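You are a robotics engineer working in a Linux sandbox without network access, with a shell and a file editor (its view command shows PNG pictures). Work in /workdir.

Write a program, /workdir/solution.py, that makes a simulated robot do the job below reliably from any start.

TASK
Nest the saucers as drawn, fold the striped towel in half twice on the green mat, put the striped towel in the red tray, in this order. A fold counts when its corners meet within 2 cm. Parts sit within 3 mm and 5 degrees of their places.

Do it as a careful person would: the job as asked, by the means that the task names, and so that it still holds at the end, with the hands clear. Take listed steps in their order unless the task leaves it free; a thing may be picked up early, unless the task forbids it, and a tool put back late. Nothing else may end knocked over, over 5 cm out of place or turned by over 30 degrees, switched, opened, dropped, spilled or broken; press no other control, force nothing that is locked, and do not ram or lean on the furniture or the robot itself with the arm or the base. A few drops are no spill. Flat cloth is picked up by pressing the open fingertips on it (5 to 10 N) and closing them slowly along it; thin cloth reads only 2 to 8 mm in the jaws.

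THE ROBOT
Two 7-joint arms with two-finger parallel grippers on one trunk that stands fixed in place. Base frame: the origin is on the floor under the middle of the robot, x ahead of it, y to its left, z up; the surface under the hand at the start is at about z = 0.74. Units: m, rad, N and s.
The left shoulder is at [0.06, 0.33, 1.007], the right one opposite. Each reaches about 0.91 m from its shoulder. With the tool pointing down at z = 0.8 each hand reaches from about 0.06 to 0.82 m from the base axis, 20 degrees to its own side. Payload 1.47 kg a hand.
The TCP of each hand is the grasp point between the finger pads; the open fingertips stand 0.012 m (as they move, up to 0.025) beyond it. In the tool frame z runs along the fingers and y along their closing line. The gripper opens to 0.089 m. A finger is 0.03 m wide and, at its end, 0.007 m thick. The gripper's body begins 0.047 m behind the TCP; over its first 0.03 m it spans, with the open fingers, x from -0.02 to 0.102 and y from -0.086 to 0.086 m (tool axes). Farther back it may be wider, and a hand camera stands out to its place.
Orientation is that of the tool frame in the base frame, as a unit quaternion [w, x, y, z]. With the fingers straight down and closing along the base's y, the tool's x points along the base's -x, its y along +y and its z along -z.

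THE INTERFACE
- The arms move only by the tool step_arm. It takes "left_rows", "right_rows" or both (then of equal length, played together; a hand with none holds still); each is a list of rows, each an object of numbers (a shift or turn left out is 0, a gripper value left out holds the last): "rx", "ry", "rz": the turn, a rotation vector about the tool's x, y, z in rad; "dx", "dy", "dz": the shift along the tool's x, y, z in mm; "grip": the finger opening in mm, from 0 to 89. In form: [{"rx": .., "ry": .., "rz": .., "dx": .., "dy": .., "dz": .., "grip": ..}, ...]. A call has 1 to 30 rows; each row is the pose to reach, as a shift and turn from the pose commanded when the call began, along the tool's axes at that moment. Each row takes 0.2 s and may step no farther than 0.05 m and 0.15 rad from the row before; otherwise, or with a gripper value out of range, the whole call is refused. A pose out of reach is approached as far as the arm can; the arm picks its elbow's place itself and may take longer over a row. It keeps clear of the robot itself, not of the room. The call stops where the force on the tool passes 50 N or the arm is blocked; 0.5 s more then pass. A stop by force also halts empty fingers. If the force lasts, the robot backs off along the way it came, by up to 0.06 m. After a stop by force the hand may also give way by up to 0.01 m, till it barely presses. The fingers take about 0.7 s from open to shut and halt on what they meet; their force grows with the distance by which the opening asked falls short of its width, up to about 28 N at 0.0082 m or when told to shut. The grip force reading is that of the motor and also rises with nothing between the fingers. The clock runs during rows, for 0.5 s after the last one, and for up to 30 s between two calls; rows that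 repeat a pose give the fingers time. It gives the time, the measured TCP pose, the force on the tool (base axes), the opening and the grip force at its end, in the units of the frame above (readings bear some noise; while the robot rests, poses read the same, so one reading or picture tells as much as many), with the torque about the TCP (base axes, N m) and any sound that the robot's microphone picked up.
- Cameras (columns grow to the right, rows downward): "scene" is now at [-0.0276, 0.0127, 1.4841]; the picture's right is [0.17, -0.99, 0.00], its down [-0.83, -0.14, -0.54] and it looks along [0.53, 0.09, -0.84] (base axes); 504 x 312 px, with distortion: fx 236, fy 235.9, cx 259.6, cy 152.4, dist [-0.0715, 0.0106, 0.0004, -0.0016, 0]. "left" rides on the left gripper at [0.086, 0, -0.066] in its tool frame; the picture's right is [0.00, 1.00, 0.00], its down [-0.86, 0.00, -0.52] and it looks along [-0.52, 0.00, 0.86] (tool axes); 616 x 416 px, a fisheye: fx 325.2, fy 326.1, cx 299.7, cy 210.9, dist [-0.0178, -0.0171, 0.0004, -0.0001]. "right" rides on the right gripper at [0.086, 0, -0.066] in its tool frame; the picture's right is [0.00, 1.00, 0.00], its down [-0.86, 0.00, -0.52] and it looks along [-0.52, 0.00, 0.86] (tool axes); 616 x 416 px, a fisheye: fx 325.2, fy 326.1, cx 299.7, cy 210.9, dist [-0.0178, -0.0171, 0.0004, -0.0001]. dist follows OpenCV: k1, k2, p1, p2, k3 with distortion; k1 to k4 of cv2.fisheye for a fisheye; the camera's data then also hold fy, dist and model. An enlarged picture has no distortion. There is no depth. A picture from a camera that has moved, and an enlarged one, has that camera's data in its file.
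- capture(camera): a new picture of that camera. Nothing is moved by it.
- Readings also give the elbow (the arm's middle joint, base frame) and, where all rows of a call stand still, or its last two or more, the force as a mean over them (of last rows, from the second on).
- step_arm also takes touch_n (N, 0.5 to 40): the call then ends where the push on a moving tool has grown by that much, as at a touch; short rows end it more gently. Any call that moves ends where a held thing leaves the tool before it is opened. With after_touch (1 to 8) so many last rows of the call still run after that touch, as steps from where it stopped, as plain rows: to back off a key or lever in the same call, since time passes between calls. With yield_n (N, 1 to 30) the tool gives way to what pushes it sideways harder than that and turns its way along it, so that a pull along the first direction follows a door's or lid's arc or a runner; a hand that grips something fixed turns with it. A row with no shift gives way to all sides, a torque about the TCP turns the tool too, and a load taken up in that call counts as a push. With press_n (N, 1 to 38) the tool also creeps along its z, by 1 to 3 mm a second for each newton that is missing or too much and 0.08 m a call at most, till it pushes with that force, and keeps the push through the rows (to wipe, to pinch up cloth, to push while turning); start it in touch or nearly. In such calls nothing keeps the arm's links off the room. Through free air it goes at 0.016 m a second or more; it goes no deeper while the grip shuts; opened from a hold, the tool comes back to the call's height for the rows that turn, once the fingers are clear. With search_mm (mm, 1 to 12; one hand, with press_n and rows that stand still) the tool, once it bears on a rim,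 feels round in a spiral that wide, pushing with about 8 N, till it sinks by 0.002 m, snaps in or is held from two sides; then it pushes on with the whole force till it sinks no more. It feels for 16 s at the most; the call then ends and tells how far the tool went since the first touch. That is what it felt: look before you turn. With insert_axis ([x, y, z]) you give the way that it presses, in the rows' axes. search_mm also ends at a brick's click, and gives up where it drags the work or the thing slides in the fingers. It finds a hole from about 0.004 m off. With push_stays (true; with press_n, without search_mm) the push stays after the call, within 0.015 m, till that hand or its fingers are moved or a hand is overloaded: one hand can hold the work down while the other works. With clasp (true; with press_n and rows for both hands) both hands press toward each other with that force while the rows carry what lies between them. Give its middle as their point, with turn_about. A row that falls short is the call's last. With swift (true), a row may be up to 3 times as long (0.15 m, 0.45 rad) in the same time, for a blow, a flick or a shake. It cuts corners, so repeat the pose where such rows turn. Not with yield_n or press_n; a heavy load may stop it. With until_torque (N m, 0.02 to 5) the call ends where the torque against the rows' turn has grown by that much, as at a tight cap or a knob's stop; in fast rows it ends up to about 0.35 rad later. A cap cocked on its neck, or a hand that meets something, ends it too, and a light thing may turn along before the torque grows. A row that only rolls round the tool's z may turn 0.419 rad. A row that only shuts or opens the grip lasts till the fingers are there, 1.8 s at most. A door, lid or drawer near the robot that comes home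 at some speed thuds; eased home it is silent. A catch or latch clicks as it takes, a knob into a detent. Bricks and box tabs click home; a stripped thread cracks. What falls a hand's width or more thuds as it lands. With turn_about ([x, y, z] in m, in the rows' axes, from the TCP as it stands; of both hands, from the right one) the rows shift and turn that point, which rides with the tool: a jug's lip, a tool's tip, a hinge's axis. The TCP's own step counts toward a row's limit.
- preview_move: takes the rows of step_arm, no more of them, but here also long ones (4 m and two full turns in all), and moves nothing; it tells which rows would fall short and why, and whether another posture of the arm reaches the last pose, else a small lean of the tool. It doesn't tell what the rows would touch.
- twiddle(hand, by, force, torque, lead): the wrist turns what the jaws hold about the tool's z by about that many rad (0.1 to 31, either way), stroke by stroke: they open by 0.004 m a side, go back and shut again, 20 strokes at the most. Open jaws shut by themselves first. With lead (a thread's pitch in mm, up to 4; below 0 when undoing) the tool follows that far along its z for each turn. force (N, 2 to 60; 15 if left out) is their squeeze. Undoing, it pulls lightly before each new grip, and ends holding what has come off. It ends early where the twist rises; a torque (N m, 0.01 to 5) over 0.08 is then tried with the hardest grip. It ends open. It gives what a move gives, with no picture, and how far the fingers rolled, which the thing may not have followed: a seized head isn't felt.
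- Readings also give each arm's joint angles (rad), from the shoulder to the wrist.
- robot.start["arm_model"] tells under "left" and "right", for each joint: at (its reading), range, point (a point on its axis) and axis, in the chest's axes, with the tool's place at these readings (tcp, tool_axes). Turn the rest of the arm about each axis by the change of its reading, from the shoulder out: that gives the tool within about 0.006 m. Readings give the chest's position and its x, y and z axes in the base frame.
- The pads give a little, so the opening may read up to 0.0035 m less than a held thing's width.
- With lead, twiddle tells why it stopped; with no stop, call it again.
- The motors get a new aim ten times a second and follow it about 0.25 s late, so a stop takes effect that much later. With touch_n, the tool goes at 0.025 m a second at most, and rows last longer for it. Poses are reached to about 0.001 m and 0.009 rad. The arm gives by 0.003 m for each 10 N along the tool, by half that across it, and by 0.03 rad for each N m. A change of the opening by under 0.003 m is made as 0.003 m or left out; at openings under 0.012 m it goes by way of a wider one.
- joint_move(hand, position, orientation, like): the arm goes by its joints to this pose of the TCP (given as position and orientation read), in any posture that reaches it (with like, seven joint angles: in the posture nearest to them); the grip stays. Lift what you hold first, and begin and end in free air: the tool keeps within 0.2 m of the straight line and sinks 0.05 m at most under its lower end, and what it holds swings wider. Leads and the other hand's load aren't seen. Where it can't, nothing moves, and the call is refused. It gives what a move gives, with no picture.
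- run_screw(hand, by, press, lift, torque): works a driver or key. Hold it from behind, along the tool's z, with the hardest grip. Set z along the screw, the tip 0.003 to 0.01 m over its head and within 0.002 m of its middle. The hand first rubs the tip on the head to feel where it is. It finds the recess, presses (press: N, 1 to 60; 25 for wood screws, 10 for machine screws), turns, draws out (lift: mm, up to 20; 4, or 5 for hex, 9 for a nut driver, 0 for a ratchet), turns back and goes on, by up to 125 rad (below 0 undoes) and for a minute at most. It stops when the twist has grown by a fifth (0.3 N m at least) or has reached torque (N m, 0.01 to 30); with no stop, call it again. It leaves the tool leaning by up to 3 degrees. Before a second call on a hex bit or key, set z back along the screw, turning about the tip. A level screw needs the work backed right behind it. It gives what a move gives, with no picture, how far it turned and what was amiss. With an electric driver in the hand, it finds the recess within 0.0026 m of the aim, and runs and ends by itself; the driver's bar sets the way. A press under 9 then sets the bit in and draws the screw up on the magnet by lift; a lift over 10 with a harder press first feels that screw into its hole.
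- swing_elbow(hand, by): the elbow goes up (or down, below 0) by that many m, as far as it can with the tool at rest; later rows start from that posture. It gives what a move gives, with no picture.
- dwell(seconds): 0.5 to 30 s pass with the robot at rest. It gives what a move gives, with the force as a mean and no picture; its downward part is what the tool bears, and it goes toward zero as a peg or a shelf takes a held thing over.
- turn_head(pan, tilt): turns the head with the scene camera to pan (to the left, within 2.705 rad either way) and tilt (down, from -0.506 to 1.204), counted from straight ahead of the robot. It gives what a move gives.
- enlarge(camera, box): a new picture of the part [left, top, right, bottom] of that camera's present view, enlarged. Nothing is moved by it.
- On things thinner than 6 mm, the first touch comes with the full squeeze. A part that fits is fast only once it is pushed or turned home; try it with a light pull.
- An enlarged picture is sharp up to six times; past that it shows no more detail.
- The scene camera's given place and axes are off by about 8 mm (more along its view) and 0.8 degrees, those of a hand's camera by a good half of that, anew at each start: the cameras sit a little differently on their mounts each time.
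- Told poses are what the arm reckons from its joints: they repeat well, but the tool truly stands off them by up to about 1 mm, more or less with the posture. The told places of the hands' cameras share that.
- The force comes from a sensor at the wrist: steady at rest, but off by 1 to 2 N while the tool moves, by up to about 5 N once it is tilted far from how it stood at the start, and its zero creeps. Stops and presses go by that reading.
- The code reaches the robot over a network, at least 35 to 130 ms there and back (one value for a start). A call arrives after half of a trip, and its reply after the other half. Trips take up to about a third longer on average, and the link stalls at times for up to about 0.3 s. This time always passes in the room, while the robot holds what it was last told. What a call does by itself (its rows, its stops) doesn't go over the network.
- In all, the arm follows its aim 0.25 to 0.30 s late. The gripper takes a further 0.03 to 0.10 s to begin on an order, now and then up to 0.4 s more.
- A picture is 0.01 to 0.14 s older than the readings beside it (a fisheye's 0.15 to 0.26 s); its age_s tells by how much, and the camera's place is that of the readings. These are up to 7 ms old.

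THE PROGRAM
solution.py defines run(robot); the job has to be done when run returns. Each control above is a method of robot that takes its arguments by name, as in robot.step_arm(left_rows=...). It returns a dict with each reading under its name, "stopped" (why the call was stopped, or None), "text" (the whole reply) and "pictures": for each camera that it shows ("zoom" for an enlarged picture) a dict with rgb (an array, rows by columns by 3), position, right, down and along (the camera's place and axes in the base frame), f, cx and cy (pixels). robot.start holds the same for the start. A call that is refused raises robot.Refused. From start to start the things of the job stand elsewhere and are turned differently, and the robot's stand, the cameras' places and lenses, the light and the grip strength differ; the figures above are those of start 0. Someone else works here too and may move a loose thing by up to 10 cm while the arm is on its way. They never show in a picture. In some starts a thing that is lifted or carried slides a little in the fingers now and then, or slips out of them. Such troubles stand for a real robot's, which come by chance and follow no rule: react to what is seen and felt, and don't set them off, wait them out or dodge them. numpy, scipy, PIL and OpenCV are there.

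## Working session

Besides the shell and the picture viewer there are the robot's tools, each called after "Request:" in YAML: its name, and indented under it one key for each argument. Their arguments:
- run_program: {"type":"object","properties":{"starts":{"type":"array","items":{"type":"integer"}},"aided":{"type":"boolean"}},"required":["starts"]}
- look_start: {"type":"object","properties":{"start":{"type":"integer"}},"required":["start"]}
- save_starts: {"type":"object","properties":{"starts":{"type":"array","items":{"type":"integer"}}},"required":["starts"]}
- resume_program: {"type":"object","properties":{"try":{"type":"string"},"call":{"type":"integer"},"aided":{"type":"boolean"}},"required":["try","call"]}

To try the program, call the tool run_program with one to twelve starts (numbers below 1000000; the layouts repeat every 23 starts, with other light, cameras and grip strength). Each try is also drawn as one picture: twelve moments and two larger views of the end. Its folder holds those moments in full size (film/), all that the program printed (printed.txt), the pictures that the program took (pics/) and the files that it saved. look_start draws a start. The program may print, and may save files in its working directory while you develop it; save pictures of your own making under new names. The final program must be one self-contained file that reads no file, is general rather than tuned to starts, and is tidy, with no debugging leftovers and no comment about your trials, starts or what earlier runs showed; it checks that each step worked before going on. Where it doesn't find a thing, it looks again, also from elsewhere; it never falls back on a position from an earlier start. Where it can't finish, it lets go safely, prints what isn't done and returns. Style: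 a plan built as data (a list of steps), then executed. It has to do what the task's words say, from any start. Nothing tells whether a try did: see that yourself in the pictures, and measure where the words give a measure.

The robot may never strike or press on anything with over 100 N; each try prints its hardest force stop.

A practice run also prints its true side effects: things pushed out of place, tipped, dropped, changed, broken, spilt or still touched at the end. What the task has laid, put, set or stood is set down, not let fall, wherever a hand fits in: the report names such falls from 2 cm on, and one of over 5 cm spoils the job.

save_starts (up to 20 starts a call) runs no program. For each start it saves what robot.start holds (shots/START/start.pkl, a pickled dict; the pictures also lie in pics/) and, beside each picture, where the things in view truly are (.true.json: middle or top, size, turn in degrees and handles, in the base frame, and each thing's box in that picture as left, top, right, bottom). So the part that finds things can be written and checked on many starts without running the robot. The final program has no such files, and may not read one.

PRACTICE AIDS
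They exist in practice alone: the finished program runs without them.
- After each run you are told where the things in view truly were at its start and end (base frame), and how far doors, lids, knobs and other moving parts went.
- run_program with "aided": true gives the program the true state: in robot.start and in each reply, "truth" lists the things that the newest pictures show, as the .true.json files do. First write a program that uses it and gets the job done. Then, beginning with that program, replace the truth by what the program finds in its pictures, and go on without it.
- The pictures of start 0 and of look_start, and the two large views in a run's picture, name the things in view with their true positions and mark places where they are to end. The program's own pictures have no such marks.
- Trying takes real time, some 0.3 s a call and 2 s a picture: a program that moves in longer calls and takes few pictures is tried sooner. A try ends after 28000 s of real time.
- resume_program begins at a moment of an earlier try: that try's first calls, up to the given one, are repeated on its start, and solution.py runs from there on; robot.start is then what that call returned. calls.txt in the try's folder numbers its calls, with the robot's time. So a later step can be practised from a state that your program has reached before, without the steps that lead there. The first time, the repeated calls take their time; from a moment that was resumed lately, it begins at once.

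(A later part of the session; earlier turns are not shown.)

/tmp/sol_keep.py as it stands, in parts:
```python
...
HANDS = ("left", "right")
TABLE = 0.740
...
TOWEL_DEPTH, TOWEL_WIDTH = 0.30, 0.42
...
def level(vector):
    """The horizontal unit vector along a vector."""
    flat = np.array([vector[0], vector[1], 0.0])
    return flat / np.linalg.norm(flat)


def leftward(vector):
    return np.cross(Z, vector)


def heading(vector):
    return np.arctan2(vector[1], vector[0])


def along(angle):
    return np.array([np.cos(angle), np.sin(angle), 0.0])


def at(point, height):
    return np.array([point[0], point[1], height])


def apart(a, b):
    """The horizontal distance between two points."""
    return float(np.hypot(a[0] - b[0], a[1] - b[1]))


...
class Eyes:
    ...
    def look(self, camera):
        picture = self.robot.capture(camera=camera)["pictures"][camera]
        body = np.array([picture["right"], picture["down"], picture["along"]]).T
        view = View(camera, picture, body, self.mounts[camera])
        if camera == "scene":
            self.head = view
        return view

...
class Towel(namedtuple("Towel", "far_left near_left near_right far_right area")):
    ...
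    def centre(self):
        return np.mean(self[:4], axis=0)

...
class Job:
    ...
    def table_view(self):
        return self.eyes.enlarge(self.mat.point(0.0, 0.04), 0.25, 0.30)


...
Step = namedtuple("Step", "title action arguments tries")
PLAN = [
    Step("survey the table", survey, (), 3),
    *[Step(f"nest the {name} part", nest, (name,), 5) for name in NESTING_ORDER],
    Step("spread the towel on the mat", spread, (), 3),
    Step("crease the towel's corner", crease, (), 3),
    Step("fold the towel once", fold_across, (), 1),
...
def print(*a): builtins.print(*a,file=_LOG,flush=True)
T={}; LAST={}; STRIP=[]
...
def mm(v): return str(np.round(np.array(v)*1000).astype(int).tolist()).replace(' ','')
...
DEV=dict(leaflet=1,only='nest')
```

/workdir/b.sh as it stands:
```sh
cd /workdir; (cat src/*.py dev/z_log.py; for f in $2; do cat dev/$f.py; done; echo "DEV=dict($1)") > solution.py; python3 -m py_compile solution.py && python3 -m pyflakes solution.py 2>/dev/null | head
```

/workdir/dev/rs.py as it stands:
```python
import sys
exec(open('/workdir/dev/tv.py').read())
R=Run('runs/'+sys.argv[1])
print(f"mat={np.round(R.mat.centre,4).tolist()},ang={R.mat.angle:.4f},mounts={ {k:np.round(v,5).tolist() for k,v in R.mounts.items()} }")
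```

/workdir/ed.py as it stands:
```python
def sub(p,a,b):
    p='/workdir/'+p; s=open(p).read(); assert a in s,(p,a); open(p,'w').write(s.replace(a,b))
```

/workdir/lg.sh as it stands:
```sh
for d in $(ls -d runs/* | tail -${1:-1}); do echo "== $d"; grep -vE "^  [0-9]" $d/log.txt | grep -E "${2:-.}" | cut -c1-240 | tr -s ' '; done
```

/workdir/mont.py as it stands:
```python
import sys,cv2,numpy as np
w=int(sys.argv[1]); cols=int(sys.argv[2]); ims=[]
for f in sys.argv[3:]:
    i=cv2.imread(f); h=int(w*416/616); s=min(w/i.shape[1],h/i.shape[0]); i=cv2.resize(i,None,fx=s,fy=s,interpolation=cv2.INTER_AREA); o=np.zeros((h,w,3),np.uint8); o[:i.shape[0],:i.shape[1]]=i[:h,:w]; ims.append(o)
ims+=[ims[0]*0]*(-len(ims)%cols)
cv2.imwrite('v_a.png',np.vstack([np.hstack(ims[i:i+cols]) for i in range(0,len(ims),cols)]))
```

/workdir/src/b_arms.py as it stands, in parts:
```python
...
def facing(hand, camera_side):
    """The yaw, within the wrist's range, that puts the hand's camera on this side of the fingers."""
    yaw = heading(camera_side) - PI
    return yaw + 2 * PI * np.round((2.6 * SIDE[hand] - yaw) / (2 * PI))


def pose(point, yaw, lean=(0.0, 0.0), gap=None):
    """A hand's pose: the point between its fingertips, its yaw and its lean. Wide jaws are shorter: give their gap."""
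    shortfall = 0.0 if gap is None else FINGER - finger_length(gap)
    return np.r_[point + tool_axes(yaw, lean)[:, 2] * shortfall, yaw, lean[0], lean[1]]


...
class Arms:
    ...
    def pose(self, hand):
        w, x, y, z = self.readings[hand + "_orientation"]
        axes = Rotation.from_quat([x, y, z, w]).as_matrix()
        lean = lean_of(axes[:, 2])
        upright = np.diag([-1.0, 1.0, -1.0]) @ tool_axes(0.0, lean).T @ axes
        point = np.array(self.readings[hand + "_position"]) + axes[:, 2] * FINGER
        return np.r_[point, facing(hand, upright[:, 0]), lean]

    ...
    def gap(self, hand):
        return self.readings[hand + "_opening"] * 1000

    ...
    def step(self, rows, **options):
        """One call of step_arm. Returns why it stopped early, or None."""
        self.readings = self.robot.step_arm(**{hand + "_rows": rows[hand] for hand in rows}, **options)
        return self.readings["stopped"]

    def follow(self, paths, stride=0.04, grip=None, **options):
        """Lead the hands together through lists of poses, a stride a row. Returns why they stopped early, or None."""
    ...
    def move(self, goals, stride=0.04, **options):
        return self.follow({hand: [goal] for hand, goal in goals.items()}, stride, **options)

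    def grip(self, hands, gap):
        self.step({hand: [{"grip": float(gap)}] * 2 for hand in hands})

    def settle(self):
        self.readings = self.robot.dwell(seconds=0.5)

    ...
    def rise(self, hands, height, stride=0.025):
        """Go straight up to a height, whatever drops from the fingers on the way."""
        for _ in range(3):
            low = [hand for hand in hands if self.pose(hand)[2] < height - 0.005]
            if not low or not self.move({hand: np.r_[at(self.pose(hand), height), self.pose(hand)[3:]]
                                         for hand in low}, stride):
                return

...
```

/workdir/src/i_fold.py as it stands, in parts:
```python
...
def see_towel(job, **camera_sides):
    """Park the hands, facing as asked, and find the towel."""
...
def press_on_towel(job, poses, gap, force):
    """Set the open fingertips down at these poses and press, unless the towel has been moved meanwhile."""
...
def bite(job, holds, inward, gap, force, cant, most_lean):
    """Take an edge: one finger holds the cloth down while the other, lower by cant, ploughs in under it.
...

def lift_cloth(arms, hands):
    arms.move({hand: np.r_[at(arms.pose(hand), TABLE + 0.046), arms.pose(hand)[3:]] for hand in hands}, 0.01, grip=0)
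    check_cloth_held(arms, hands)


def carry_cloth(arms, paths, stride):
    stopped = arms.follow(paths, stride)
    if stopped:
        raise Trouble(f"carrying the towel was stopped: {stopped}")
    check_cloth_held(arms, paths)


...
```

```bash
cd /workdir; cp src/i_fold.py dev/old_fold.py; cat > dev/p2.py <<'E'
def fx(job): return min(max(job.mat.centre[0]-0.04,0.44),job.mat.centre[0]+0.04)
def drag(job):
    arms = job.arms
    towel = see_towel(job, right=Y)
    ahead = level(towel.far_right - towel.near_right)
    start = towel.far_right - ahead * TOWEL_DEPTH / 2 + leftward(ahead) * 0.03
    end = np.array([fx(job), max(-0.07,job.mat.centre[1]-0.09), TABLE])
    press_on_towel(job, {"right": pose(start + Z * 0.002, facing("right", leftward(ahead)))}, 89, 6)
    height = arms.pose("right")[2]
    for point in (start + (end - start) * [1, 0.55, 0], end):
        arms.move({"right": pose(at(point, height), facing("right", Y))}, 0.02, press_n=6)
def tc(job,tag):
    job.eyes.robot.capture(camera='scene'); c=np.array(T['striped towel']['own_corners']); a=job.arms
    print('W',LAST['n'],tag,'FL',mm(c[0]-[0,0,TABLE]),'NL',mm(c[1]-[0,0,TABLE]),'NR-hand',mm(c[2]-a.pose('left')[:3]),'FR-hand',mm(c[3]-a.pose('right')[:3]),'FR-FL',mm(c[3]-c[0]),'NR-NL',mm(c[2]-c[1]),[round(a.gap(h),1) for h in HANDS]); return c
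def take_edge(job):
    arms=job.arms
    towel = see_towel(job, left=-X, right=X)
    ahead=level(towel.far_right-towel.near_right); left=leftward(ahead)
    bite(job,{'right':(towel.far_right+left*0.022-ahead*0.02,facing('right',ahead)),'left':(towel.near_right+left*0.022+ahead*0.02,facing('left',-ahead))},left,45,7,0.0025,0.15)
    lift_cloth(arms,HANDS); tc(job,'lifted')
def line(job,y,h,lean=0.0,x=0.0,ll=None):
    half=apart(job.arms.pose('left'),job.arms.pose('right'))/2
    return {hand: pose(np.array([fx(job)+x+sign*half,y,TABLE+h]),facing(hand,X*sign),(0.0,lean if hand=='right' or ll is None else ll)) for hand,sign in (('right',1),('left',-1))}
def go(job,stages,stride): carry_cloth(job.arms,{h:[s[h] for s in stages] for h in HANDS},stride)
def hang(job):
    yf=max(-0.12,job.mat.centre[1]-0.135); y0=job.arms.pose('right')[1]
    go(job,[line(job,y0+0.03,0.2,0.2,ll=0),line(job,yf+0.02,0.43,0.5,ll=0),line(job,yf-0.02,0.43,0.5,ll=0)],0.025); tc(job,'hanging')
    return yf
def lay(job,yf):
    go(job,[line(job,yf-0.01,0.41,0.5,ll=0),line(job,yf+0.07,0.37,0.5,ll=0),line(job,yf+0.25,0.20,0.6,ll=0)],0.015); c=tc(job,'laid')
    for h in HANDS: STRIP.append(job.eyes.look(h).rgb)
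    STRIP.append(job.table_view().rgb)
    return c
def back(job,c,d=0.008):
    arms=job.arms
    ahead=level(c[0]-c[1]); left=leftward(ahead); phi=d/0.21
    half=apart(arms.pose('left'),arms.pose('right'))/2
    mid=at((c[0]+c[1])/2,TABLE)+ahead*d+left*0.018; e=along(heading(ahead)+phi); l=leftward(e)
    def st(more,h,lean): return {hand:pose(mid+e*sign*half+l*more+Z*h,facing(hand,e*sign),l*lean) for hand,sign in (('right',1),('left',-1))}
    go(job,[st(0.15,0.16,0.3),st(0.06,0.09,0.3)],0.015); c2=tc(job,'near')
    for h in HANDS: STRIP.append(job.eyes.look(h).rgb)
    go(job,[st(0.01,0.032,0.4),st(0,0.014,0.4)],0.012); tc(job,'down')
    arms.grip(HANDS,30)
    arms.follow({h:[s[h] for s in (st(-0.005,0.014,0.0),st(-0.05,0.014,0.0))] for h in HANDS},0.008); tc(job,'released')
def fold1(job):
    take_edge(job); back(job,lay(job,hang(job))); see_towel(job,left=Y,right=-Y)
def dev_plan():
    PLAN[1:]=[Step('fake',_fake,(),1),Step('drag',drag,(),1),Step('fold1',fold1,(),1)]
E
sh b.sh "only='towel'" "p2"
```

```text
(no output)
```

Request:
run_program:
  starts: [2]
  aided: true

```text
start 2: the program ran to its end; ended at 82 s after 48 calls; force stops 0; side effects: none; picture: runs/102_start2/film.png
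truly, at the start (base frame, m): blue mixing saucer middle [0.295, -0.347, 0.755], turned -71.0 degrees; green mixing saucer middle [0.503, -0.18, 0.755], turned 83.0 degrees; yellow mixing saucer middle [0.405, -0.156, 0.755], turned 110.0 degrees; orange mixing saucer middle [0.593, -0.335, 0.755], turned 157.0 degrees; red mixing saucer middle [0.43, -0.354, 0.755], turned -104.0 degrees; saucer lid middle [0.279, -0.161, 0.759], turned 6.0 degrees; striped towel middle [0.371, 0.467, 0.732], its own corners [[0.49, 0.613, 0.635], [0.198, 0.625, 0.682], [0.258, 0.246, 0.742], [0.553, 0.295, 0.744]], 86% lying open; green mat top [0.475, 0.1, 0.74], turned -90.0 degrees; linen tray top [0.675, 0.475, 0.744], turned -90.0 degrees; saucer board middle [0.475, -0.255, 0.743], turned -90.0 degrees; saucer stand middle [0.605, -0.207, 0.753], turned -90.0 degrees; red tray middle [0.675, 0.475, 0.752], turned -90.0 degrees
truly, at the end (base frame, m): blue mixing saucer middle [0.295, -0.347, 0.755], turned -71.0 degrees; green mixing saucer middle [0.503, -0.18, 0.755], turned 83.0 degrees; yellow mixing saucer middle [0.405, -0.156, 0.755], turned 110.0 degrees; orange mixing saucer middle [0.593, -0.335, 0.755], turned 157.0 degrees; red mixing saucer middle [0.43, -0.354, 0.755], turned -104.0 degrees; saucer lid middle [0.279, -0.161, 0.759], turned 6.0 degrees; striped towel middle [0.381, 0.194, 0.739], its own corners [[0.453, 0.448, 0.741], [0.236, 0.346, 0.671], [0.312, -0.048, 0.741], [0.58, 0.056, 0.755]], 99% lying open; green mat top [0.475, 0.1, 0.74], turned -90.0 degrees; linen tray top [0.675, 0.475, 0.744], turned -90.0 degrees; saucer board middle [0.475, -0.255, 0.743], turned -90.0 degrees; red tray middle [0.675, 0.475, 0.752], turned -90.0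 degrees; saucer stand middle [0.605, -0.207, 0.753], turned -90.0 degrees
```

```bash
cd /workdir; sh lg.sh 1; tail -22 runs/102_start2/log.txt | cut -c1-170
```

```text
== runs/102_start2
STEP 0 survey the table t=0
C mat [474,99] [-1.2 -0.8] {'right': array([ 0.3, -3.6, -6.6, -0.5, -0.1, -0.4]), 'scene': array([ 1.4, 4.2, -24.8, -0.6, -0.1, -0. ])}
STEP 20 fake t=30
STEP 20 drag t=30
W 23 seen [22,501][-262,407][-220,144][79,195] true [16,514,-105][-276,526,-58][-216,147,2][79,196,4] F342 N388 max489
STEP 30 fold1 t=51
W 33 seen [-21,348][-252,245][-173,-146][109,-54] true [-21,350,1][-238,251,-69][-170,-144,2][108,-52,4] F422 N407 max516
fold1: the towel is not in the fingers
Not done: fold1
END max 516 [0,0,0][-217,-102,-70][-141,-496,0][127,-392,14] outline [-435,-112,-10][-360,-523,1][-87,-410,6][-219,-27,1]
  35 t61.7 right [0.5642, 0.0366, 0.7934] F [-0.2, 0.0, -0.4] op 0.045 0.0 j [0.621, 0.576] 
  37 t62.8 left [0.3212, -0.0427, 0.7674] F [-0.1, 0.0, 0.0] op 0.045 0.1 j [0.403, -1.667] 
  37 t62.8 right [0.5639, 0.0377, 0.7678] F [-0.4, 0.2, -0.1] op 0.045 0.0 j [0.616, 0.602] 
  38 t64.4 left [0.3215, -0.0435, 0.7639] F [0.4, 0.2, 7.1] op 0.0456 1.1 j [0.4, -1.663] 
  38 t64.4 right [0.5642, 0.0383, 0.764] F [-3.2, -2.4, 8.3] op 0.0456 1.3 j [0.607, 0.607] 
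  39 t67.4 left [0.3169, -0.0293, 0.7654] F [1.3, -2.9, 6.1] op 0.0037 2.3 j [0.394, -1.651] 
  39 t67.4 right [0.5586, 0.0545, 0.7651] F [-0.7, -3.7, 6.2] op 0.004 3.4 j [0.661, 0.557] 
  40 t68.7 left [0.3156, -0.0261, 0.7888] F [0.1, -0.3, 0.2] op 0.0 17.6 j [0.419, -1.681] stopped in row 4 (left hand): the held thing left the tool; 
  40 t68.7 right [0.5585, 0.0542, 0.7896] F [-0.1, -0.1, -0.3] op 0.0012 22.0 j [0.679, 0.55] stopped in row 4 (left hand): the held thing left the tool; 
fold1: the towel is not in the fingers
  41 t70.6 right [0.5591, 0.0549, 0.7671] F [-0.1, -0.3, 1.5] op 0.0012 22.1 j [0.654, 0.553] stopped in row 3 (right hand): the force on the tool changed
  42 t71.8 right [0.5585, 0.0545, 0.7678] F [0.6, 0.8, 2.3] op 0.0211 0.1 j [0.654, 0.553] 
  43 t73.7 left [0.3154, -0.0264, 0.8937] F [0.1, -0.2, 0.0] op 0.0 17.8 j [0.469, -1.791] 
  43 t73.7 right [0.5585, 0.0541, 0.8923] F [0.0, -0.1, -0.1] op 0.0211 0.1 j [0.733, 0.508] 
  44 t75.3 left [0.3155, 0.1141, 0.9332] F [0.3, -0.2, 0.2] op 0.0 17.7 j [0.311, -2.135] 
  44 t75.3 right [0.5586, -0.0853, 0.9328] F [-0.1, -0.1, -0.2] op 0.0211 0.0 j [0.841, 0.239] 
  45 t79.1 left [0.3996, 0.4996, 1.0043] F [0.4, -0.3, 0.2] op 0.0 18.1 j [-0.353, -2.29] 
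  45 t79.1 right [0.4007, -0.4994, 1.0044] F [0.0, 0.0, -0.2] op 0.0211 0.0 j [0.396, -0.909] 
  46 t80.2 left [0.3999, 0.4994, 1.0044] F [0.1, -0.2, 0.0] op 0.0 18.0 j [-0.035, -2.391] 
  47 t81.6 right [0.4011, -0.4992, 1.0043] F [-0.2, 0.2, -0.1] op 0.0211 0.1 j [-0.049, -0.764] 
Not done: fold1
END max 516 [0,0,0][-217,-102,-70][-141,-496,0][127,-392,14] outline [-435,-112,-10][-360,-523,1][-87,-410,6][-219,-27,1]
```

```bash
cd /workdir; python3 - <<'E'
import glob,re
for f in sorted(glob.glob('runs/*/log.txt')):
    last={}; out=[]
    for l in open(f):
        m=re.search(r'(left|right) \[.*?, .*?, (.*?)\] F \[.*?, .*?, (.*?)\].* op ([\d.]+) ([\d.]+)',l)
        if not m: continue
        h,z,fz,g,F=m[1],float(m[2]),float(m[3]),float(m[4])*1000,float(m[5])
        if h in last:
            p=last[h]
            if p[0]>25 and g<11 and z<0.775: last[h]=(g,F,1); out.append(f"{h[0]}{g:.1f}/{F:.0f}"); idx=len(out)-1; last[h]=(g,F,idx+1); continue
            if p[2]: out[p[2]-1]+=f">{g:.1f}/{F:.0f}"
        last[h]=(g,F,0)
    if out and int(f[5:8])>62: print(f[5:-8],' '.join(out)[:230])
E
```

```text
063_start18 l5.3/19>2.7/28
064_start18 l3.2/7>39.9/0 l2.3/7>2.3/7 r3.2/3>2.3/28 l6.1/5>3.2/28 r2.7/28>2.3/28
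064_start6 l4.0/5>40.4/0 l2.4/28>2.4/28 r2.4/28>2.4/28 l5.6/6>4.8/4 r6.4/3>2.4/28
066_start18 l6.3/8>3.6/28
067_start6 l6.8/9>2.4/28
068_start18 l7.1/11>2.3/28
069_start6 l7.2/6>2.4/28
070_start18 l7.1/7>2.3/28
073_start6 l10.8/28>10.8/28
075_start6 l5.2/7>4.8/4
076_start6 l6.0/9>3.6/3
077_start6 l8.0/27>3.2/28
078_start6 l9.2/27>3.6/11
079_start6 l4.0/4>4.0/4
080_start6 l9.2/27>3.6/11
081_start18 l7.6/24>5.3/18
082_start18 l7.1/25>3.2/28
083_start0 l3.2/3>40.8/1 l2.4/28>2.4/28 r4.1/2>2.4/28 l6.0/4>2.4/28 r2.4/28>2.4/28 l9.5/27>8.3/24
083_start1 l2.7/7>40.5/1 l2.4/28>2.4/28 r2.4/28>2.4/28 l6.0/6>2.7/28 r2.7/28>2.7/28 l7.5/16>3.9/7
083_start13 l3.6/6>40.0/0 l2.3/24>2.3/24 r2.3/24>2.3/24 l6.0/3>2.9/24 r5.6/5>2.9/24
083_start21 l3.6/6>40.0/0 l2.4/28>2.4/28 r2.7/4>2.7/4
083_start3 l2.9/7>40.0/0 l2.4/28>2.4/28 r2.4/28>2.4/27 l5.6/5>3.2/28 r4.8/3>2.4/28 l7.7/26>3.2/27
083_start4 l3.6/7>39.5/0 l2.5/28>2.5/28 r2.9/4>2.9/4 l7.6/5>2.9/28 r6.1/19>2.5/27 l8.4/27>3.6/11
083_start5 l3.2/5>40.4/0 l4.0/4>2.4/26 r3.6/4>2.4/26 l4.8/3>2.4/25 r5.6/3>2.4/26 l8.9/26>3.2/26
088_start0 l2.7/6>39.6/0 l2.4/28>2.4/28 r2.4/28>2.4/28 l4.4/4>2.7/28 r3.2/6>2.0/3 l3.2/28>3.2/28
089_start3 l2.9/7>40.3/0
089_start4 l3.6/10>40.1/0 l2.5/28>2.5/28 r2.5/28>2.5/28 l2.5/27>2.5/28 r2.5/28>2.5/28 l6.5/21>3.2/28
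089_start5 l2.9/5>40.0/0 l4.8/3>2.4/26 r2.4/26>2.4/25 l2.4/26>2.4/26 r3.6/2>2.4/26 l9.6/25>8.9/23
089_start6 l2.8/7>40.0/0 l2.4/28>2.4/28 r2.8/5>2.8/5 l4.8/3>2.8/28 r6.4/3>2.4/27
100_start10 l3.2/5>39.9/0 l2.3/28>2.3/28 r2.3/28>2.3/28 l5.3/3>5.3/3 r2.3/28>2.1/28
100_start16 l3.5/9>39.8/0 l2.3/28>2.3/28 r2.3/28>2.3/28 l2.3/28>2.3/28 r2.3/28>2.3/28 l6.6/10>3.1/28
100_start20 l0.0/20>40.0/0 l3.9/3>2.3/25 r3.2/3>2.3/25
100_start24 l3.3/6>40.0/0 l2.4/28>2.4/28 r2.9/5>2.9/5 l2.4/28>2.4/28 r4.8/4>2.4/28 l6.4/20>3.3/28
100_start7 l2.4/25>39.5/0 l3.2/2>2.4/25 r2.8/5>2.8/5
102_start2 l3.7/2>0.0/18 r4.0/3>1.2/22
```

```bash
cd /workdir; python3 mont.py 500 2 runs/102_start2/film/$(ls runs/102_start2/film | sed -n 10p) $(ls runs/102_start2/pics/*zoom.png | tail -3); ls runs/102_start2/film; sed -n 60,202p dev/x1.py | grep -n -A22 "def bite"
```

```text
00_0s.png
01_8s.png
02_10s.png
03_18s.png
04_24s.png
05_36s.png
06_42s.png
07_56s.png
08_62s.png
09_67s.png
10_79s.png
11_82s.png
```

View /workdir/v_a.png

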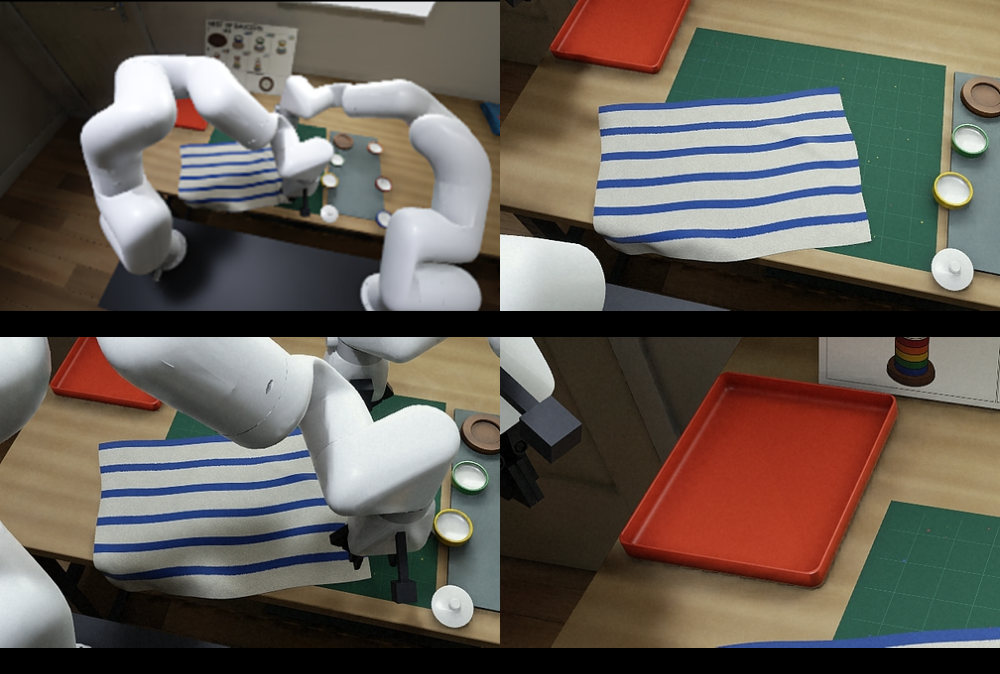

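```bash
cd /workdir; sed -n 60,202p dev/x1.py | cut -c1-200 | grep -n -A16 "def .*bite\|def scoop\|def plough" | head -60; grep -l "bite\|scoop" dev/e*.py | head -30
```

```text
90:def plough(x,G,e,g=46,F=6,dg=3.1,z=0.742,hold=1.0):
91-    setdown(x,G,g,F,z)
92-    gs=list(np.arange(g-dg,11,-dg))+[0,0]; rows={}
93-    for h in G:
94-        R=x.R(h); rows[h+'_rows']=[dict(zip(('dx','dy','dz'),map(float,R.T@(e*(g-max(a,4))/2*hold))),grip=float(a)) for a in gs]
95-    x.call('close',**rows,press_n=F)
96-    o=[x.st[h+'_opening'] for h in G]
97-    x.go({h:(at(x.pos(h),0.81),) for h in G},step=0.01,grip=0)
98-    print('NOTE plough',o,[(x.st[h+'_opening'],x.st[h+'_finger_force']) for h in G])
99-def poly(x,pose,K,step=0.015,tag='lay'):
100-    K=np.array(K,float); pts=[]
101-    for a,b in zip(K[:-1],K[1:]):
102-        A,B=pose(*a),pose(*b); n=int(max(max(np.linalg.norm(A[h][0]-B[h][0])/step,(abs(A[h][1]-B[h][1])+np.linalg.norm(np.array(A[h][2])-B[h][2]))/0.07) for h in A))+1
103-        pts+=[pose(*(a+(b-a)*t)) for t in np.linspace(0,1,n+1)[1:]]
104-    for i in range(0,len(pts),30): x.path({h:[p[h] for p in pts[i:i+30]] for h in pts[0]},tag)
105:def plough2(x,G,e,g=72,F=7,dg=3.1,t2=3.0,tmax=0.13,stages=1,ff=0,snap=None,pleat=0,lift=True):
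106-    # G: hand -> (point of the holding finger's inner face, yaw); e points from the edge into the cloth
107-    tl=lambda g:min(tmax,t2/(g+7))
108-    setdown(x,{h:(v[0]-e*g/2000,v[1],e*tl(g)) for h,v in G.items()},g,F,0.740)
109-    gs=list(np.arange(g-dg,11,-dg))+[0,0]; g0=g
110-    def tcp(h,g):
111-        R=down(G[h][1],e*tl(max(g,8))); a=R[:,1]*np.sign(R[:,1]@e)
112-        return -a*max(g,6)/2000-R[:,2]*(tip(g) if ff else 0.023),G[h][1],e[:2]*tl(max(g,8))
113-    if snap: snap()
114-    for part in np.array_split(np.array(gs),stages):
115-        rows={}
116-        for h in G:
117-            p0,_,_=tcp(h,g0); R0=down(G[h][1],e*tl(max(g0,8))); rr=[]
118-            for a in part:
119-                p,yw,l=tcp(h,a); rr.append(dict(zip(('dx','dy','dz','rx','ry','rz'),map(float,np.r_[R0.T@(p-p0)*1000,Rot.from_matrix(R0.T@down(yw,l)).as_rotvec()])),grip=float(a)))
120-            rows[h+'_rows']=rr
121-        x.call('close',**rows,press_n=F); g0=part[-1]
```

```bash
cd /workdir; grep -n "plough" dev/e*.py | cut -c1-260 | tail -32
```

```text
dev/e23.py:7:    plough(x,G,e,v['g'],v['F'],v['dg'],hold=v['hold']); rel(x,'up')
dev/e24.py:7:    plough(x,G,e,v['g'],v['F'],v['dg'],hold=v['hold']); rel(x,'up')
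dev/e26.py:7:    plough(x,G,e,v['g'],v['F'],v['dg'],hold=v['hold']); look(x,'up')
dev/e27.py:21:        plough(x,G,e,v['g'],v['F'],v['dg'],hold=v['hold']); rel(x,'up')
dev/e30.py:31:    plough(x,G,e,v['g'],v['F'],v['dg'])
dev/e31.py:10:        plough2(x,G,e,d+v['m'],v['F'],t2=v['t2'],stages=v['stages'],ff=v['ff'],snap=snap); rel2(x,'up')
dev/e32.py:5:    plough2(x,G,e,v['d']+v['m'],v['F'],t2=v['t2']); rel2(x,'up'); ims=[]
dev/e33.py:29:    plough2(x,G,e,v['d']+12,v['F'],t2=v['t2'],tmax=v['tmax']); ims=[x.zoom(op,[190,150,410,330])['rgb']]
dev/e34.py:35:    plough2(x,G,e,v['d1']+12,v['F'],t2=1.8,tmax=0.09)
dev/e34.py:41:    plough2(x,G,e,v['d']+12,v['F'],t2=v['t2'],tmax=v['tmax']); ims.append(x.zoom('right',[190,150,410,330])['rgb'])
dev/e35.py:5:    plough2(x,G,e,v['d']+12,v['F'],t2=v['t2'],tmax=v['tmax']); ims.append(x.zoom('right',[190,150,410,330])['rgb'])
dev/e37.py:5:    plough2(x,G,e,v['d']+12,v['F'],t2=v['t2'],tmax=v['tmax'],pleat=v['pleat']); ims.append(x.zoom('right',[170,130,430,338])['rgb'])
dev/e40.py:33:    if v['mode']=='plough': plough2(x,{h:(p+e*d,yw)},e,v['d']+12,v['F'],t2=v['t2'],tmax=0.15)
dev/e40.py:45:    v=dict(stage=1,sg=1,b1=0,run=0.15,ll=0.3,t2=2.5,F=8,g=44,d=33,mode='plough',H=0.15,short=26,lean=0.4,zr=0.014,og=25); v['is']=125
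dev/e41.py:11:    plough2(x,{A:(Q(v['d']-3,v['ic'],0),ya)},e,v['d']+12,8,t2=2.5,tmax=0.15)
dev/e42.py:12:    plough2(x,G,e,v['dc']+10,7,t2=1.4,tmax=0.09,lift=False)
dev/e42.py:38:    plough2(x,{A:(Q(v['d']-6,v['ic'],0),ya),B:(Q(v['dB'],v['io'],0),yb)},e,v['d']+12,v['F'],t2=2.5,tmax=0.15,stages=2,snap=snap); rel2(x,'up')
dev/e43.py:10:    plough2(x,{h:(p+e*v['d']/1000,yw)},e,v['d']+14,v['F'],t2=v['t2'],tmax=0.15); snap('up')
dev/e44.py:12:    plough2(x,{h:(p+e*v['d']/1000,yw)},e,v['d']+v['gap'],v['F'],t2=v['t2'],tmax=v['tm']); snap('up')
dev/e45.py:11:    plough2(x,{h:(p+e*v['d']/1000,yw)},e,v['d']+v['gap'],v['F'],t2=v['t2'],tmax=v['tm'],stages=4,snap=snap)
dev/e46.py:11:    plough2(x,{h:(p+e*v['d']/1000,yw)},e,v['d']+14,v['F'],t2=v['t2'],tmax=v['tm']); snap('up')
dev/e47.py:10:    plough2(x,{h:(p+e*v['d']/1000,yw)},e,v['d']+16,v['F'],t2=v['t2'],tmax=v['tm']); snap('up',[160,90,440,314])
dev/e48.py:12:    plough2(x,G,e,v['dc']+10,7,t2=1.4,tmax=0.09,lift=False)
dev/e48.py:38:    plough2(x,{A:(Q(v['d']-6,v['ic'],0),ya),B:(Q(v['dB'],v['io'],0),yb)},e,v['d']+12,v['F'],t2=2.5,tmax=0.15,stages=1); snap('up')
dev/e48.py:49:    plough2(x,{h:(p+e*0.024,yw)},e,40,9,t2=5,tmax=0.18)
```

```bash
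cd /workdir; cat > dev/p1.py <<'E'
def st(a): return ' '.join('%.1f/%.0f'%(a.gap(h),a.readings[h+'_finger_force']) for h in HANDS)
def main(job):
    a=job.arms
    for name in 'ABC':
        out=[]
        for i in range(8):
            a.grip(HANDS,20)
            if name=='A': a.step({h:[{'grip':g,'dz':0.1*k} for k,g in enumerate((16.9,13.8,0,0))] for h in HANDS})
            if name=='C': a.step({h:[{'grip':g} for g in (16.9,13.8,0,0)] for h in HANDS})
            if name=='B':
                a.step({h:[{'grip':g,'dz':0.1*k} for k,g in enumerate((16.9,13.8))] for h in HANDS}); a.step({h:[{'grip':0}] for h in HANDS})
            s=st(a); a.settle(); out.append(s+' > '+st(a))
        print('W',name,' | '.join(out[:4])); print('W',name,' | '.join(out[4:]))
E
sh b.sh "$(python3 dev/rs.py 102_start2)" "r0 p2 p1"
```

```text
(no output)
```

Request:
resume_program:
  try: "102_start2"
  call: 33
  aided: true

```text
start 2: the program ran to its end; ended at 157 s after 82 calls; force stops 0; side effects: none; picture: runs/103_start2/film.png
truly, at the start (base frame, m): blue mixing saucer middle [0.295, -0.347, 0.755], turned -71.0 degrees; green mixing saucer middle [0.503, -0.18, 0.755], turned 83.0 degrees; yellow mixing saucer middle [0.405, -0.156, 0.755], turned 110.0 degrees; orange mixing saucer middle [0.593, -0.335, 0.755], turned 157.0 degrees; red mixing saucer middle [0.43, -0.354, 0.755], turned -104.0 degrees; saucer lid middle [0.279, -0.161, 0.759], turned 6.0 degrees; striped towel middle [0.371, 0.467, 0.732], its own corners [[0.49, 0.613, 0.635], [0.198, 0.625, 0.682], [0.258, 0.246, 0.742], [0.553, 0.295, 0.744]], 86% lying open; green mat top [0.475, 0.1, 0.74], turned -90.0 degrees; linen tray top [0.675, 0.475, 0.744], turned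 -90.0 degrees; saucer board middle [0.475, -0.255, 0.743], turned -90.0 degrees; saucer stand middle [0.605, -0.207, 0.753], turned -90.0 degrees; red tray middle [0.675, 0.475, 0.752], turned -90.0 degrees
truly, at the end (base frame, m): blue mixing saucer middle [0.295, -0.347, 0.755], turned -71.0 degrees; green mixing saucer middle [0.503, -0.18, 0.755], turned 83.0 degrees; yellow mixing saucer middle [0.405, -0.156, 0.755], turned 110.0 degrees; orange mixing saucer middle [0.593, -0.335, 0.755], turned 157.0 degrees; red mixing saucer middle [0.43, -0.354, 0.755], turned -104.0 degrees; saucer lid middle [0.279, -0.161, 0.759], turned 6.0 degrees; striped towel middle [0.378, 0.195, 0.739], its own corners [[0.452, 0.449, 0.741], [0.236, 0.35, 0.671], [0.302, -0.044, 0.742], [0.582, 0.047, 0.744]], 97% lying open; green mat top [0.475, 0.1, 0.74], turned -90.0 degrees; linen tray top [0.675, 0.475, 0.744], turned -90.0 degrees; saucer board middle [0.475, -0.255, 0.743], turned -90.0 degrees; red tray middle [0.675, 0.475, 0.752], turned -90.0 degrees; saucer stand middle [0.605, -0.207, 0.753], turned -90.0 degrees
```

```bash
cd /workdir; sh lg.sh 1
```

```text
== runs/103_start2
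W A 0.0/17 0.0/18 > 0.0/18 0.0/18 | 0.0/18 0.0/18 > 0.0/18 0.0/18 | 0.0/18 0.0/17 > 0.0/18 0.0/17 | 0.0/18 0.0/17 > 0.0/18 0.0/17
W A 0.0/18 0.0/18 > 0.0/18 0.0/17 | 0.0/18 0.0/18 > 0.0/18 0.0/18 | 0.0/18 0.0/17 > 0.0/18 0.0/17 | 0.0/18 0.0/17 > 0.0/18 0.0/16
W B 0.0/18 0.0/17 > 0.0/18 0.0/18 | 0.0/17 0.0/18 > 0.0/18 0.0/19 | 0.0/18 0.0/18 > 0.0/18 0.0/18 | 0.0/18 0.0/18 > 0.0/18 0.0/18
W B 0.0/18 0.0/16 > 0.0/18 0.0/16 | 0.0/18 0.0/17 > 0.0/18 0.0/18 | 0.0/18 0.0/17 > 0.0/17 0.0/17 | 0.0/18 0.0/18 > 0.0/18 0.0/18
W C 0.0/18 0.0/18 > 0.0/18 0.0/18 | 0.0/18 0.0/18 > 0.0/18 0.0/18 | 0.0/17 0.0/18 > 0.0/18 0.0/18 | 0.0/17 0.0/18 > 0.0/17 0.0/19
W C 0.0/18 0.0/17 > 0.0/18 0.0/18 | 0.0/17 0.0/16 > 0.0/17 0.0/17 | 0.0/18 0.0/18 > 0.0/18 0.0/18 | 0.0/18 0.0/16 > 0.0/17 0.0/16
```

```bash
cd /workdir; cat > dev/p1.py <<'E'
def st(a): return ' '.join('%.1f/%.0f'%(a.gap(h),a.readings[h+'_finger_force']) for h in HANDS)
def tr(job):
    job.eyes.robot.capture(camera='scene'); return np.array(T['striped towel']['own_corners'])
def bite2(job,holds,inward,gap,force,cant,most_lean):
    global stripes_have_moved
    stripes_have_moved=lambda *a:False; job.table_view=lambda:None
    bite(job,holds,inward,gap,force,cant,most_lean)
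def main(job):
    a=job.arms
    for d,cant,ml,F,extra in DEV['set']:
        c=tr(job); ahead=level(c[3]-c[2]); left=leftward(ahead); B=np.array([ahead,left,Z])
        C={'right':c[3],'left':c[2]}; S={'right':1,'left':-1}; K={'right':3,'left':2}
        bite2(job,{h:(at(C[h],TABLE)+left*d/1000-S[h]*ahead*0.02,facing(h,S[h]*ahead)) for h in HANDS},left,d+extra,F,cant/1000,ml)
        s=st(a); a.settle(); s+=' > '+st(a)
        weak=[h for h in HANDS if a.readings[h+'_finger_force']<12]
        if weak:
            a.step({h:[{'grip':0.0}] for h in weak}); s+=' g0 '+st(a)
            weak=[h for h in HANDS if a.readings[h+'_finger_force']<12]
        if weak:
            a.step({h:[{'grip':a.gap(h)+3.1},{'grip':0.0}] for h in weak}); s+=' g3 '+st(a)
        P={h:at(a.pose(h),TABLE) for h in HANDS}
        def stg(more,h,lean): return {k:pose(P[k]+left*more+Z*h,facing(k,ahead*S[k]),left*lean) for k in HANDS}
        a.move(stg(0.02,0.06,0.1),0.012); a.move(stg(0.02,0.06,0.1),0.012); c1=tr(job); s+=' up '+st(a)+' '+''.join(mm(B@(c1[K[h]]-a.pose(h)[:3])) for h in HANDS)
        a.follow({h:[q[h] for q in (stg(0.005,0.032,0.4),stg(-0.005,0.014,0.4))] for h in HANDS},0.012)
        a.grip(HANDS,30); a.follow({h:[q[h] for q in (stg(-0.01,0.014,0),stg(-0.055,0.014,0))] for h in HANDS},0.008); a.rise(HANDS,TABLE+0.06)
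        c2=tr(job); print('W',d,cant,F,extra,s,'moved',''.join(mm(B@(c2[K[h]]-C[h])) for h in HANDS))
E
sh b.sh "$(python3 dev/rs.py 102_start2),set=[(d,c,m,F,16) for c,m,F in ((2.5,.15,7),(5,.18,9)) for d in (22,27,32,27,22)]" "r0 p2 p1"
```

```text
(no output)
```

Request:
resume_program:
  try: "102_start2"
  call: 33
  aided: true

```text
start 2: the program ran to its end; ended at 275 s after 170 calls; force stops 0; side effects: none; picture: runs/104_start2/film.png
truly, at the start (base frame, m): blue mixing saucer middle [0.295, -0.347, 0.755], turned -71.0 degrees; green mixing saucer middle [0.503, -0.18, 0.755], turned 83.0 degrees; yellow mixing saucer middle [0.405, -0.156, 0.755], turned 110.0 degrees; orange mixing saucer middle [0.593, -0.335, 0.755], turned 157.0 degrees; red mixing saucer middle [0.43, -0.354, 0.755], turned -104.0 degrees; saucer lid middle [0.279, -0.161, 0.759], turned 6.0 degrees; striped towel middle [0.371, 0.467, 0.732], its own corners [[0.49, 0.613, 0.635], [0.198, 0.625, 0.682], [0.258, 0.246, 0.742], [0.553, 0.295, 0.744]], 86% lying open; green mat top [0.475, 0.1, 0.74], turned -90.0 degrees; linen tray top [0.675, 0.475, 0.744], turned -90.0 degrees; saucer board middle [0.475, -0.255, 0.743], turned -90.0 degrees; saucer stand middle [0.605, -0.207, 0.753], turned -90.0 degrees; red tray middle [0.675, 0.475, 0.752], turned -90.0 degrees
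truly, at the end (base frame, m): blue mixing saucer middle [0.295, -0.347, 0.755], turned -71.0 degrees; green mixing saucer middle [0.503, -0.18, 0.755], turned 83.0 degrees; yellow mixing saucer middle [0.405, -0.156, 0.755], turned 110.0 degrees; orange mixing saucer middle [0.593, -0.335, 0.755], turned 157.0 degrees; red mixing saucer middle [0.43, -0.354, 0.755], turned -104.0 degrees; saucer lid middle [0.279, -0.161, 0.759], turned 6.0 degrees; striped towel middle [0.358, 0.056, 0.739], its own corners [[0.314, 0.291, 0.741], [0.258, 0.069, 0.612], [0.321, 0.034, 0.741], [0.573, 0.023, 0.741]], 60% lying open; green mat top [0.475, 0.1, 0.74], turned -90.0 degrees; linen tray top [0.675, 0.475, 0.744], turned -90.0 degrees; saucer stand middle [0.605, -0.207, 0.753], turned -90.0 degrees; saucer board middle [0.475, -0.255, 0.743], turned -90.0 degrees
```

```bash
cd /workdir; sh lg.sh 1
```

```text
== runs/104_start2
W 22 2.5 7 16 6.8/18 4.3/3 > 6.8/18 4.3/2 g0 6.8/18 4.3/3 g3 6.8/18 1.5/21 up 1.9/6 1.2/21 [-2,-8,-22][18,-1,3] moved [6,5,-1][4,2,3]
W 27 2.5 7 16 2.8/22 2.8/3 > 2.8/22 2.8/4 g0 2.8/22 2.8/4 g3 2.8/22 1.9/21 up 2.8/22 1.9/22 [-15,-1,-1][13,-2,16] moved [10,19,2][-3,-3,0]
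W 32 2.5 7 16 6.8/17 1.9/22 > 6.8/16 1.9/22 up 6.5/16 1.9/22 [-17,0,5][16,-1,16] moved [4,12,-2][3,-1,1]
W 27 2.5 7 16 2.5/4 3.7/3 > 2.5/4 3.7/3 g0 2.5/4 3.7/2 g3 2.5/22 1.9/22 up 2.5/22 1.9/22 [-17,5,-54][17,-2,13] moved [6,38,0][2,-3,-1]
W 22 2.5 7 16 4.0/2 4.0/2 > 4.0/2 1.9/22 g0 4.0/2 1.9/22 g3 1.9/22 1.9/22 up 1.9/22 1.9/22 [-13,-15,-59][15,-2,14] moved [0,-24,2][0,-9,0]
W 22 5 9 16 3.7/2 1.9/21 > 3.7/2 1.9/22 g0 3.7/2 1.9/22 g3 1.2/20 1.9/22 up 0.9/20 1.9/22 [-9,-12,-52][14,-1,13] moved [5,8,-2][-1,-1,0]
W 27 5 9 16 4.0/6 1.9/22 > 4.0/6 1.9/22 g0 4.0/6 1.9/22 g3 1.9/22 1.9/22 up 1.9/22 1.9/22 [-13,-13,-55][7,-3,18] moved [3,20,0][-4,25,4]
W 32 5 9 16 4.3/3 2.5/22 > 4.3/3 2.5/22 g0 4.3/3 2.5/22 g3 2.5/5 2.5/22 up 2.5/5 2.5/22 [-16,-15,-56][13,-5,-8] moved [-9,-11,2][-8,-4,-10]
W 27 5 9 16 3.1/3 3.1/4 > 3.1/3 3.1/4 g0 3.1/4 3.1/4 g3 1.9/22 2.8/22 up 1.9/22 2.8/22 [-14,-16,-52][15,-5,-5] moved [-4,-2,-2][-4,-19,0]
W 22 5 9 16 1.5/22 3.7/3 > 1.5/22 3.7/4 g0 1.5/22 3.7/3 g3 1.5/22 3.1/23 up 1.5/22 3.1/22 [3,-8,-51][18,-2,6] moved [16,8,0][0,-11,0]
```

```bash
cd /workdir; python3 - <<'E'
from ed import sub
sub('src/i_fold.py','''def lift_cloth(arms, hands):
''','''def shut_firmly(arms, hands):
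    """Fingers may halt on cloth with hardly any squeeze; opened a little and shut again, they close fully."""
    arms.settle()
    for _ in range(3):
        weak = [hand for hand in hands if arms.readings[hand + "_finger_force"] < 12]
        if weak:
            arms.step({hand: [{"grip": arms.gap(hand) + 3.1}, {"grip": 0.0}] for hand in weak})


def lift_cloth(arms, hands):
    shut_firmly(arms, hands)
''')
sub('dev/p2.py',"left*0.022-ahead","left*0.028-ahead")
sub('dev/p2.py',"left*0.022+ahead","left*0.028+ahead")
E
cat > dev/p1.py <<'E'
def main(job):
    try: fold1(job)
    except Trouble as t: print('W',t)
E
sh b.sh "$(python3 dev/rs.py 102_start2)" "r0 p2 p1"
```

```text
(no output)
```

Request:
resume_program:
  try: "102_start2"
  call: 33
  aided: true

```text
start 2: the program ran to its end; ended at 73 s after 12 calls; force stops 0; side effects: brush towel is still touched; picture: runs/105_start2/film.png
truly, at the start (base frame, m): blue mixing saucer middle [0.295, -0.347, 0.755], turned -71.0 degrees; green mixing saucer middle [0.503, -0.18, 0.755], turned 83.0 degrees; yellow mixing saucer middle [0.405, -0.156, 0.755], turned 110.0 degrees; orange mixing saucer middle [0.593, -0.335, 0.755], turned 157.0 degrees; red mixing saucer middle [0.43, -0.354, 0.755], turned -104.0 degrees; saucer lid middle [0.279, -0.161, 0.759], turned 6.0 degrees; striped towel middle [0.371, 0.467, 0.732], its own corners [[0.49, 0.613, 0.635], [0.198, 0.625, 0.682], [0.258, 0.246, 0.742], [0.553, 0.295, 0.744]], 86% lying open; green mat top [0.475, 0.1, 0.74], turned -90.0 degrees; linen tray top [0.675, 0.475, 0.744], turned -90.0 degrees; saucer board middle [0.475, -0.255, 0.743], turned -90.0 degrees; saucer stand middle [0.605, -0.207, 0.753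], turned -90.0 degrees; red tray middle [0.675, 0.475, 0.752], turned -90.0 degrees
truly, at the end (base frame, m): blue mixing saucer middle [0.295, -0.347, 0.755], turned -71.0 degrees; green mixing saucer middle [0.503, -0.18, 0.755], turned 83.0 degrees; yellow mixing saucer middle [0.405, -0.156, 0.755], turned 110.0 degrees; orange mixing saucer middle [0.593, -0.335, 0.755], turned 157.0 degrees; red mixing saucer middle [0.43, -0.354, 0.755], turned -104.0 degrees; saucer lid middle [0.279, -0.161, 0.759], turned 6.0 degrees; striped towel middle [0.377, 0.197, 0.74], its own corners [[0.453, 0.447, 0.741], [0.236, 0.348, 0.671], [0.301, -0.025, 0.742], [0.571, 0.067, 0.766]], 94% lying open; green mat top [0.475, 0.1, 0.74], turned -90.0 degrees; linen tray top [0.675, 0.475, 0.744], turned -90.0 degrees; saucer stand middle [0.605, -0.207, 0.753], turned -90.0 degrees; saucer board middle [0.475, -0.255, 0.743], turned -90.0 degrees; saucer leaflet middle [0.929, 0.265, 0.873], turned -90.0 degrees; red tray middle [0.675, 0.475, 0.752], turned -90.0 degrees
```

```bash
cd /workdir; sh lg.sh 1
```

```text
== runs/105_start2
W 3 seen [-22,348][-250,248][-173,-146][109,-54] true [-22,350,1][-238,251,-69][-172,-143,2][108,-52,4] F423 N406 max515
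W the towel is not in the fingers
```

```bash
cd /workdir; grep -E "^  " runs/105_start2/log.txt | tail -12 | cut -c1-160; grep -E "^  [0-9]+ .*left" runs/104_start2/log.txt | sed -n 1,12p | cut -c1-160
```

```text
  4 t61.9 right [0.5651, 0.0415, 0.8235] F [0.0, -0.2, -0.2] op 0.045 0.2 j [0.644, 0.581] 
  5 t63.6 left [0.3179, -0.0356, 0.7943] F [0.1, -0.2, 0.1] op 0.045 0.1 j [0.433, -1.712] 
  5 t63.6 right [0.5614, 0.0433, 0.7942] F [-0.4, -0.2, -0.2] op 0.045 0.1 j [0.62, 0.59] 
  7 t64.8 left [0.3182, -0.0365, 0.7675] F [-0.1, -0.2, 0.2] op 0.045 0.0 j [0.407, -1.669] 
  7 t64.8 right [0.5623, 0.0439, 0.7663] F [-0.1, -0.4, 0.0] op 0.045 0.0 j [0.592, 0.599] 
  8 t66.4 left [0.3185, -0.038, 0.764] F [-1.0, 1.0, 7.1] op 0.0459 1.3 j [0.403, -1.662] 
  8 t66.4 right [0.5622, 0.0445, 0.7641] F [-3.3, -2.7, 8.1] op 0.0456 1.3 j [0.585, 0.606] 
  9 t69.6 left [0.3145, -0.021, 0.7652] F [0.1, -0.2, 5.5] op 0.0 15.9 j [0.4, -1.658] 
  9 t69.6 right [0.5579, 0.059, 0.7652] F [-0.3, -3.8, 6.3] op 0.0053 3.0 j [0.637, 0.559] 
  11 t72.3 right [0.5579, 0.0606, 0.7675] F [-1.2, 0.4, 3.3] op 0.0015 21.1 j [0.644, 0.552] 
  12 t73.4 left [0.3131, -0.0198, 0.7876] F [0.3, 0.1, 0.2] op 0.0 16.6 j [0.422, -1.688] stopped in row 3 (left hand): the held thing left the tool; 
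  12 t73.4 right [0.5567, 0.0602, 0.7859] F [-0.3, 0.4, -0.5] op 0.0012 20.2 j [0.656, 0.55] stopped in row 3 (left hand): the held thing left the tool; 
  4 t61.9 left [0.3186, -0.0355, 0.8237] F [0.1, -0.2, 0.3] op 0.0381 0.1 j [0.456, -1.754] 
  5 t63.6 left [0.3201, -0.0361, 0.7952] F [0.0, -0.3, 0.1] op 0.0381 0.2 j [0.435, -1.717] 
  6 t64.6 left [0.3197, -0.0371, 0.7681] F [0.1, -0.3, -0.1] op 0.0381 0.1 j [0.412, -1.681] 
  7 t66.2 left [0.3206, -0.0375, 0.765] F [-0.6, 0.0, 6.6] op 0.0384 0.7 j [0.407, -1.677] 
  8 t68.8 left [0.3173, -0.0256, 0.7667] F [0.6, -2.5, 6.7] op 0.0068 17.5 j [0.401, -1.66] 
  12 t74.1 left [0.3099, -0.0035, 0.8198] F [0.6, -0.5, 0.1] op 0.0019 6.3 j [0.459, -1.794] 
  13 t74.9 left [0.3104, -0.0054, 0.8234] F [0.5, -0.1, 0.0] op 0.0019 6.5 j [0.463, -1.791] 
  15 t76.6 left [0.3213, -0.0359, 0.776] F [0.2, -0.3, 0.3] op 0.0019 6.7 j [0.408, -1.604] 
  16 t77.8 left [0.3214, -0.0358, 0.7768] F [0.1, -0.1, 0.2] op 0.0301 0.1 j [0.408, -1.606] 
  17 t80.4 left [0.3336, -0.074, 0.7772] F [0.2, 0.1, 0.2] op 0.0301 0.0 j [0.452, -1.642] 
  18 t81.4 left [0.3328, -0.0745, 0.8246] F [0.0, -0.4, -0.1] op 0.0301 0.0 j [0.506, -1.696] 
  21 t82.5 left [0.3239, -0.0266, 0.8244] F [0.0, 0.1, 0.1] op 0.0428 0.0 j [0.518, -1.775] 
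```

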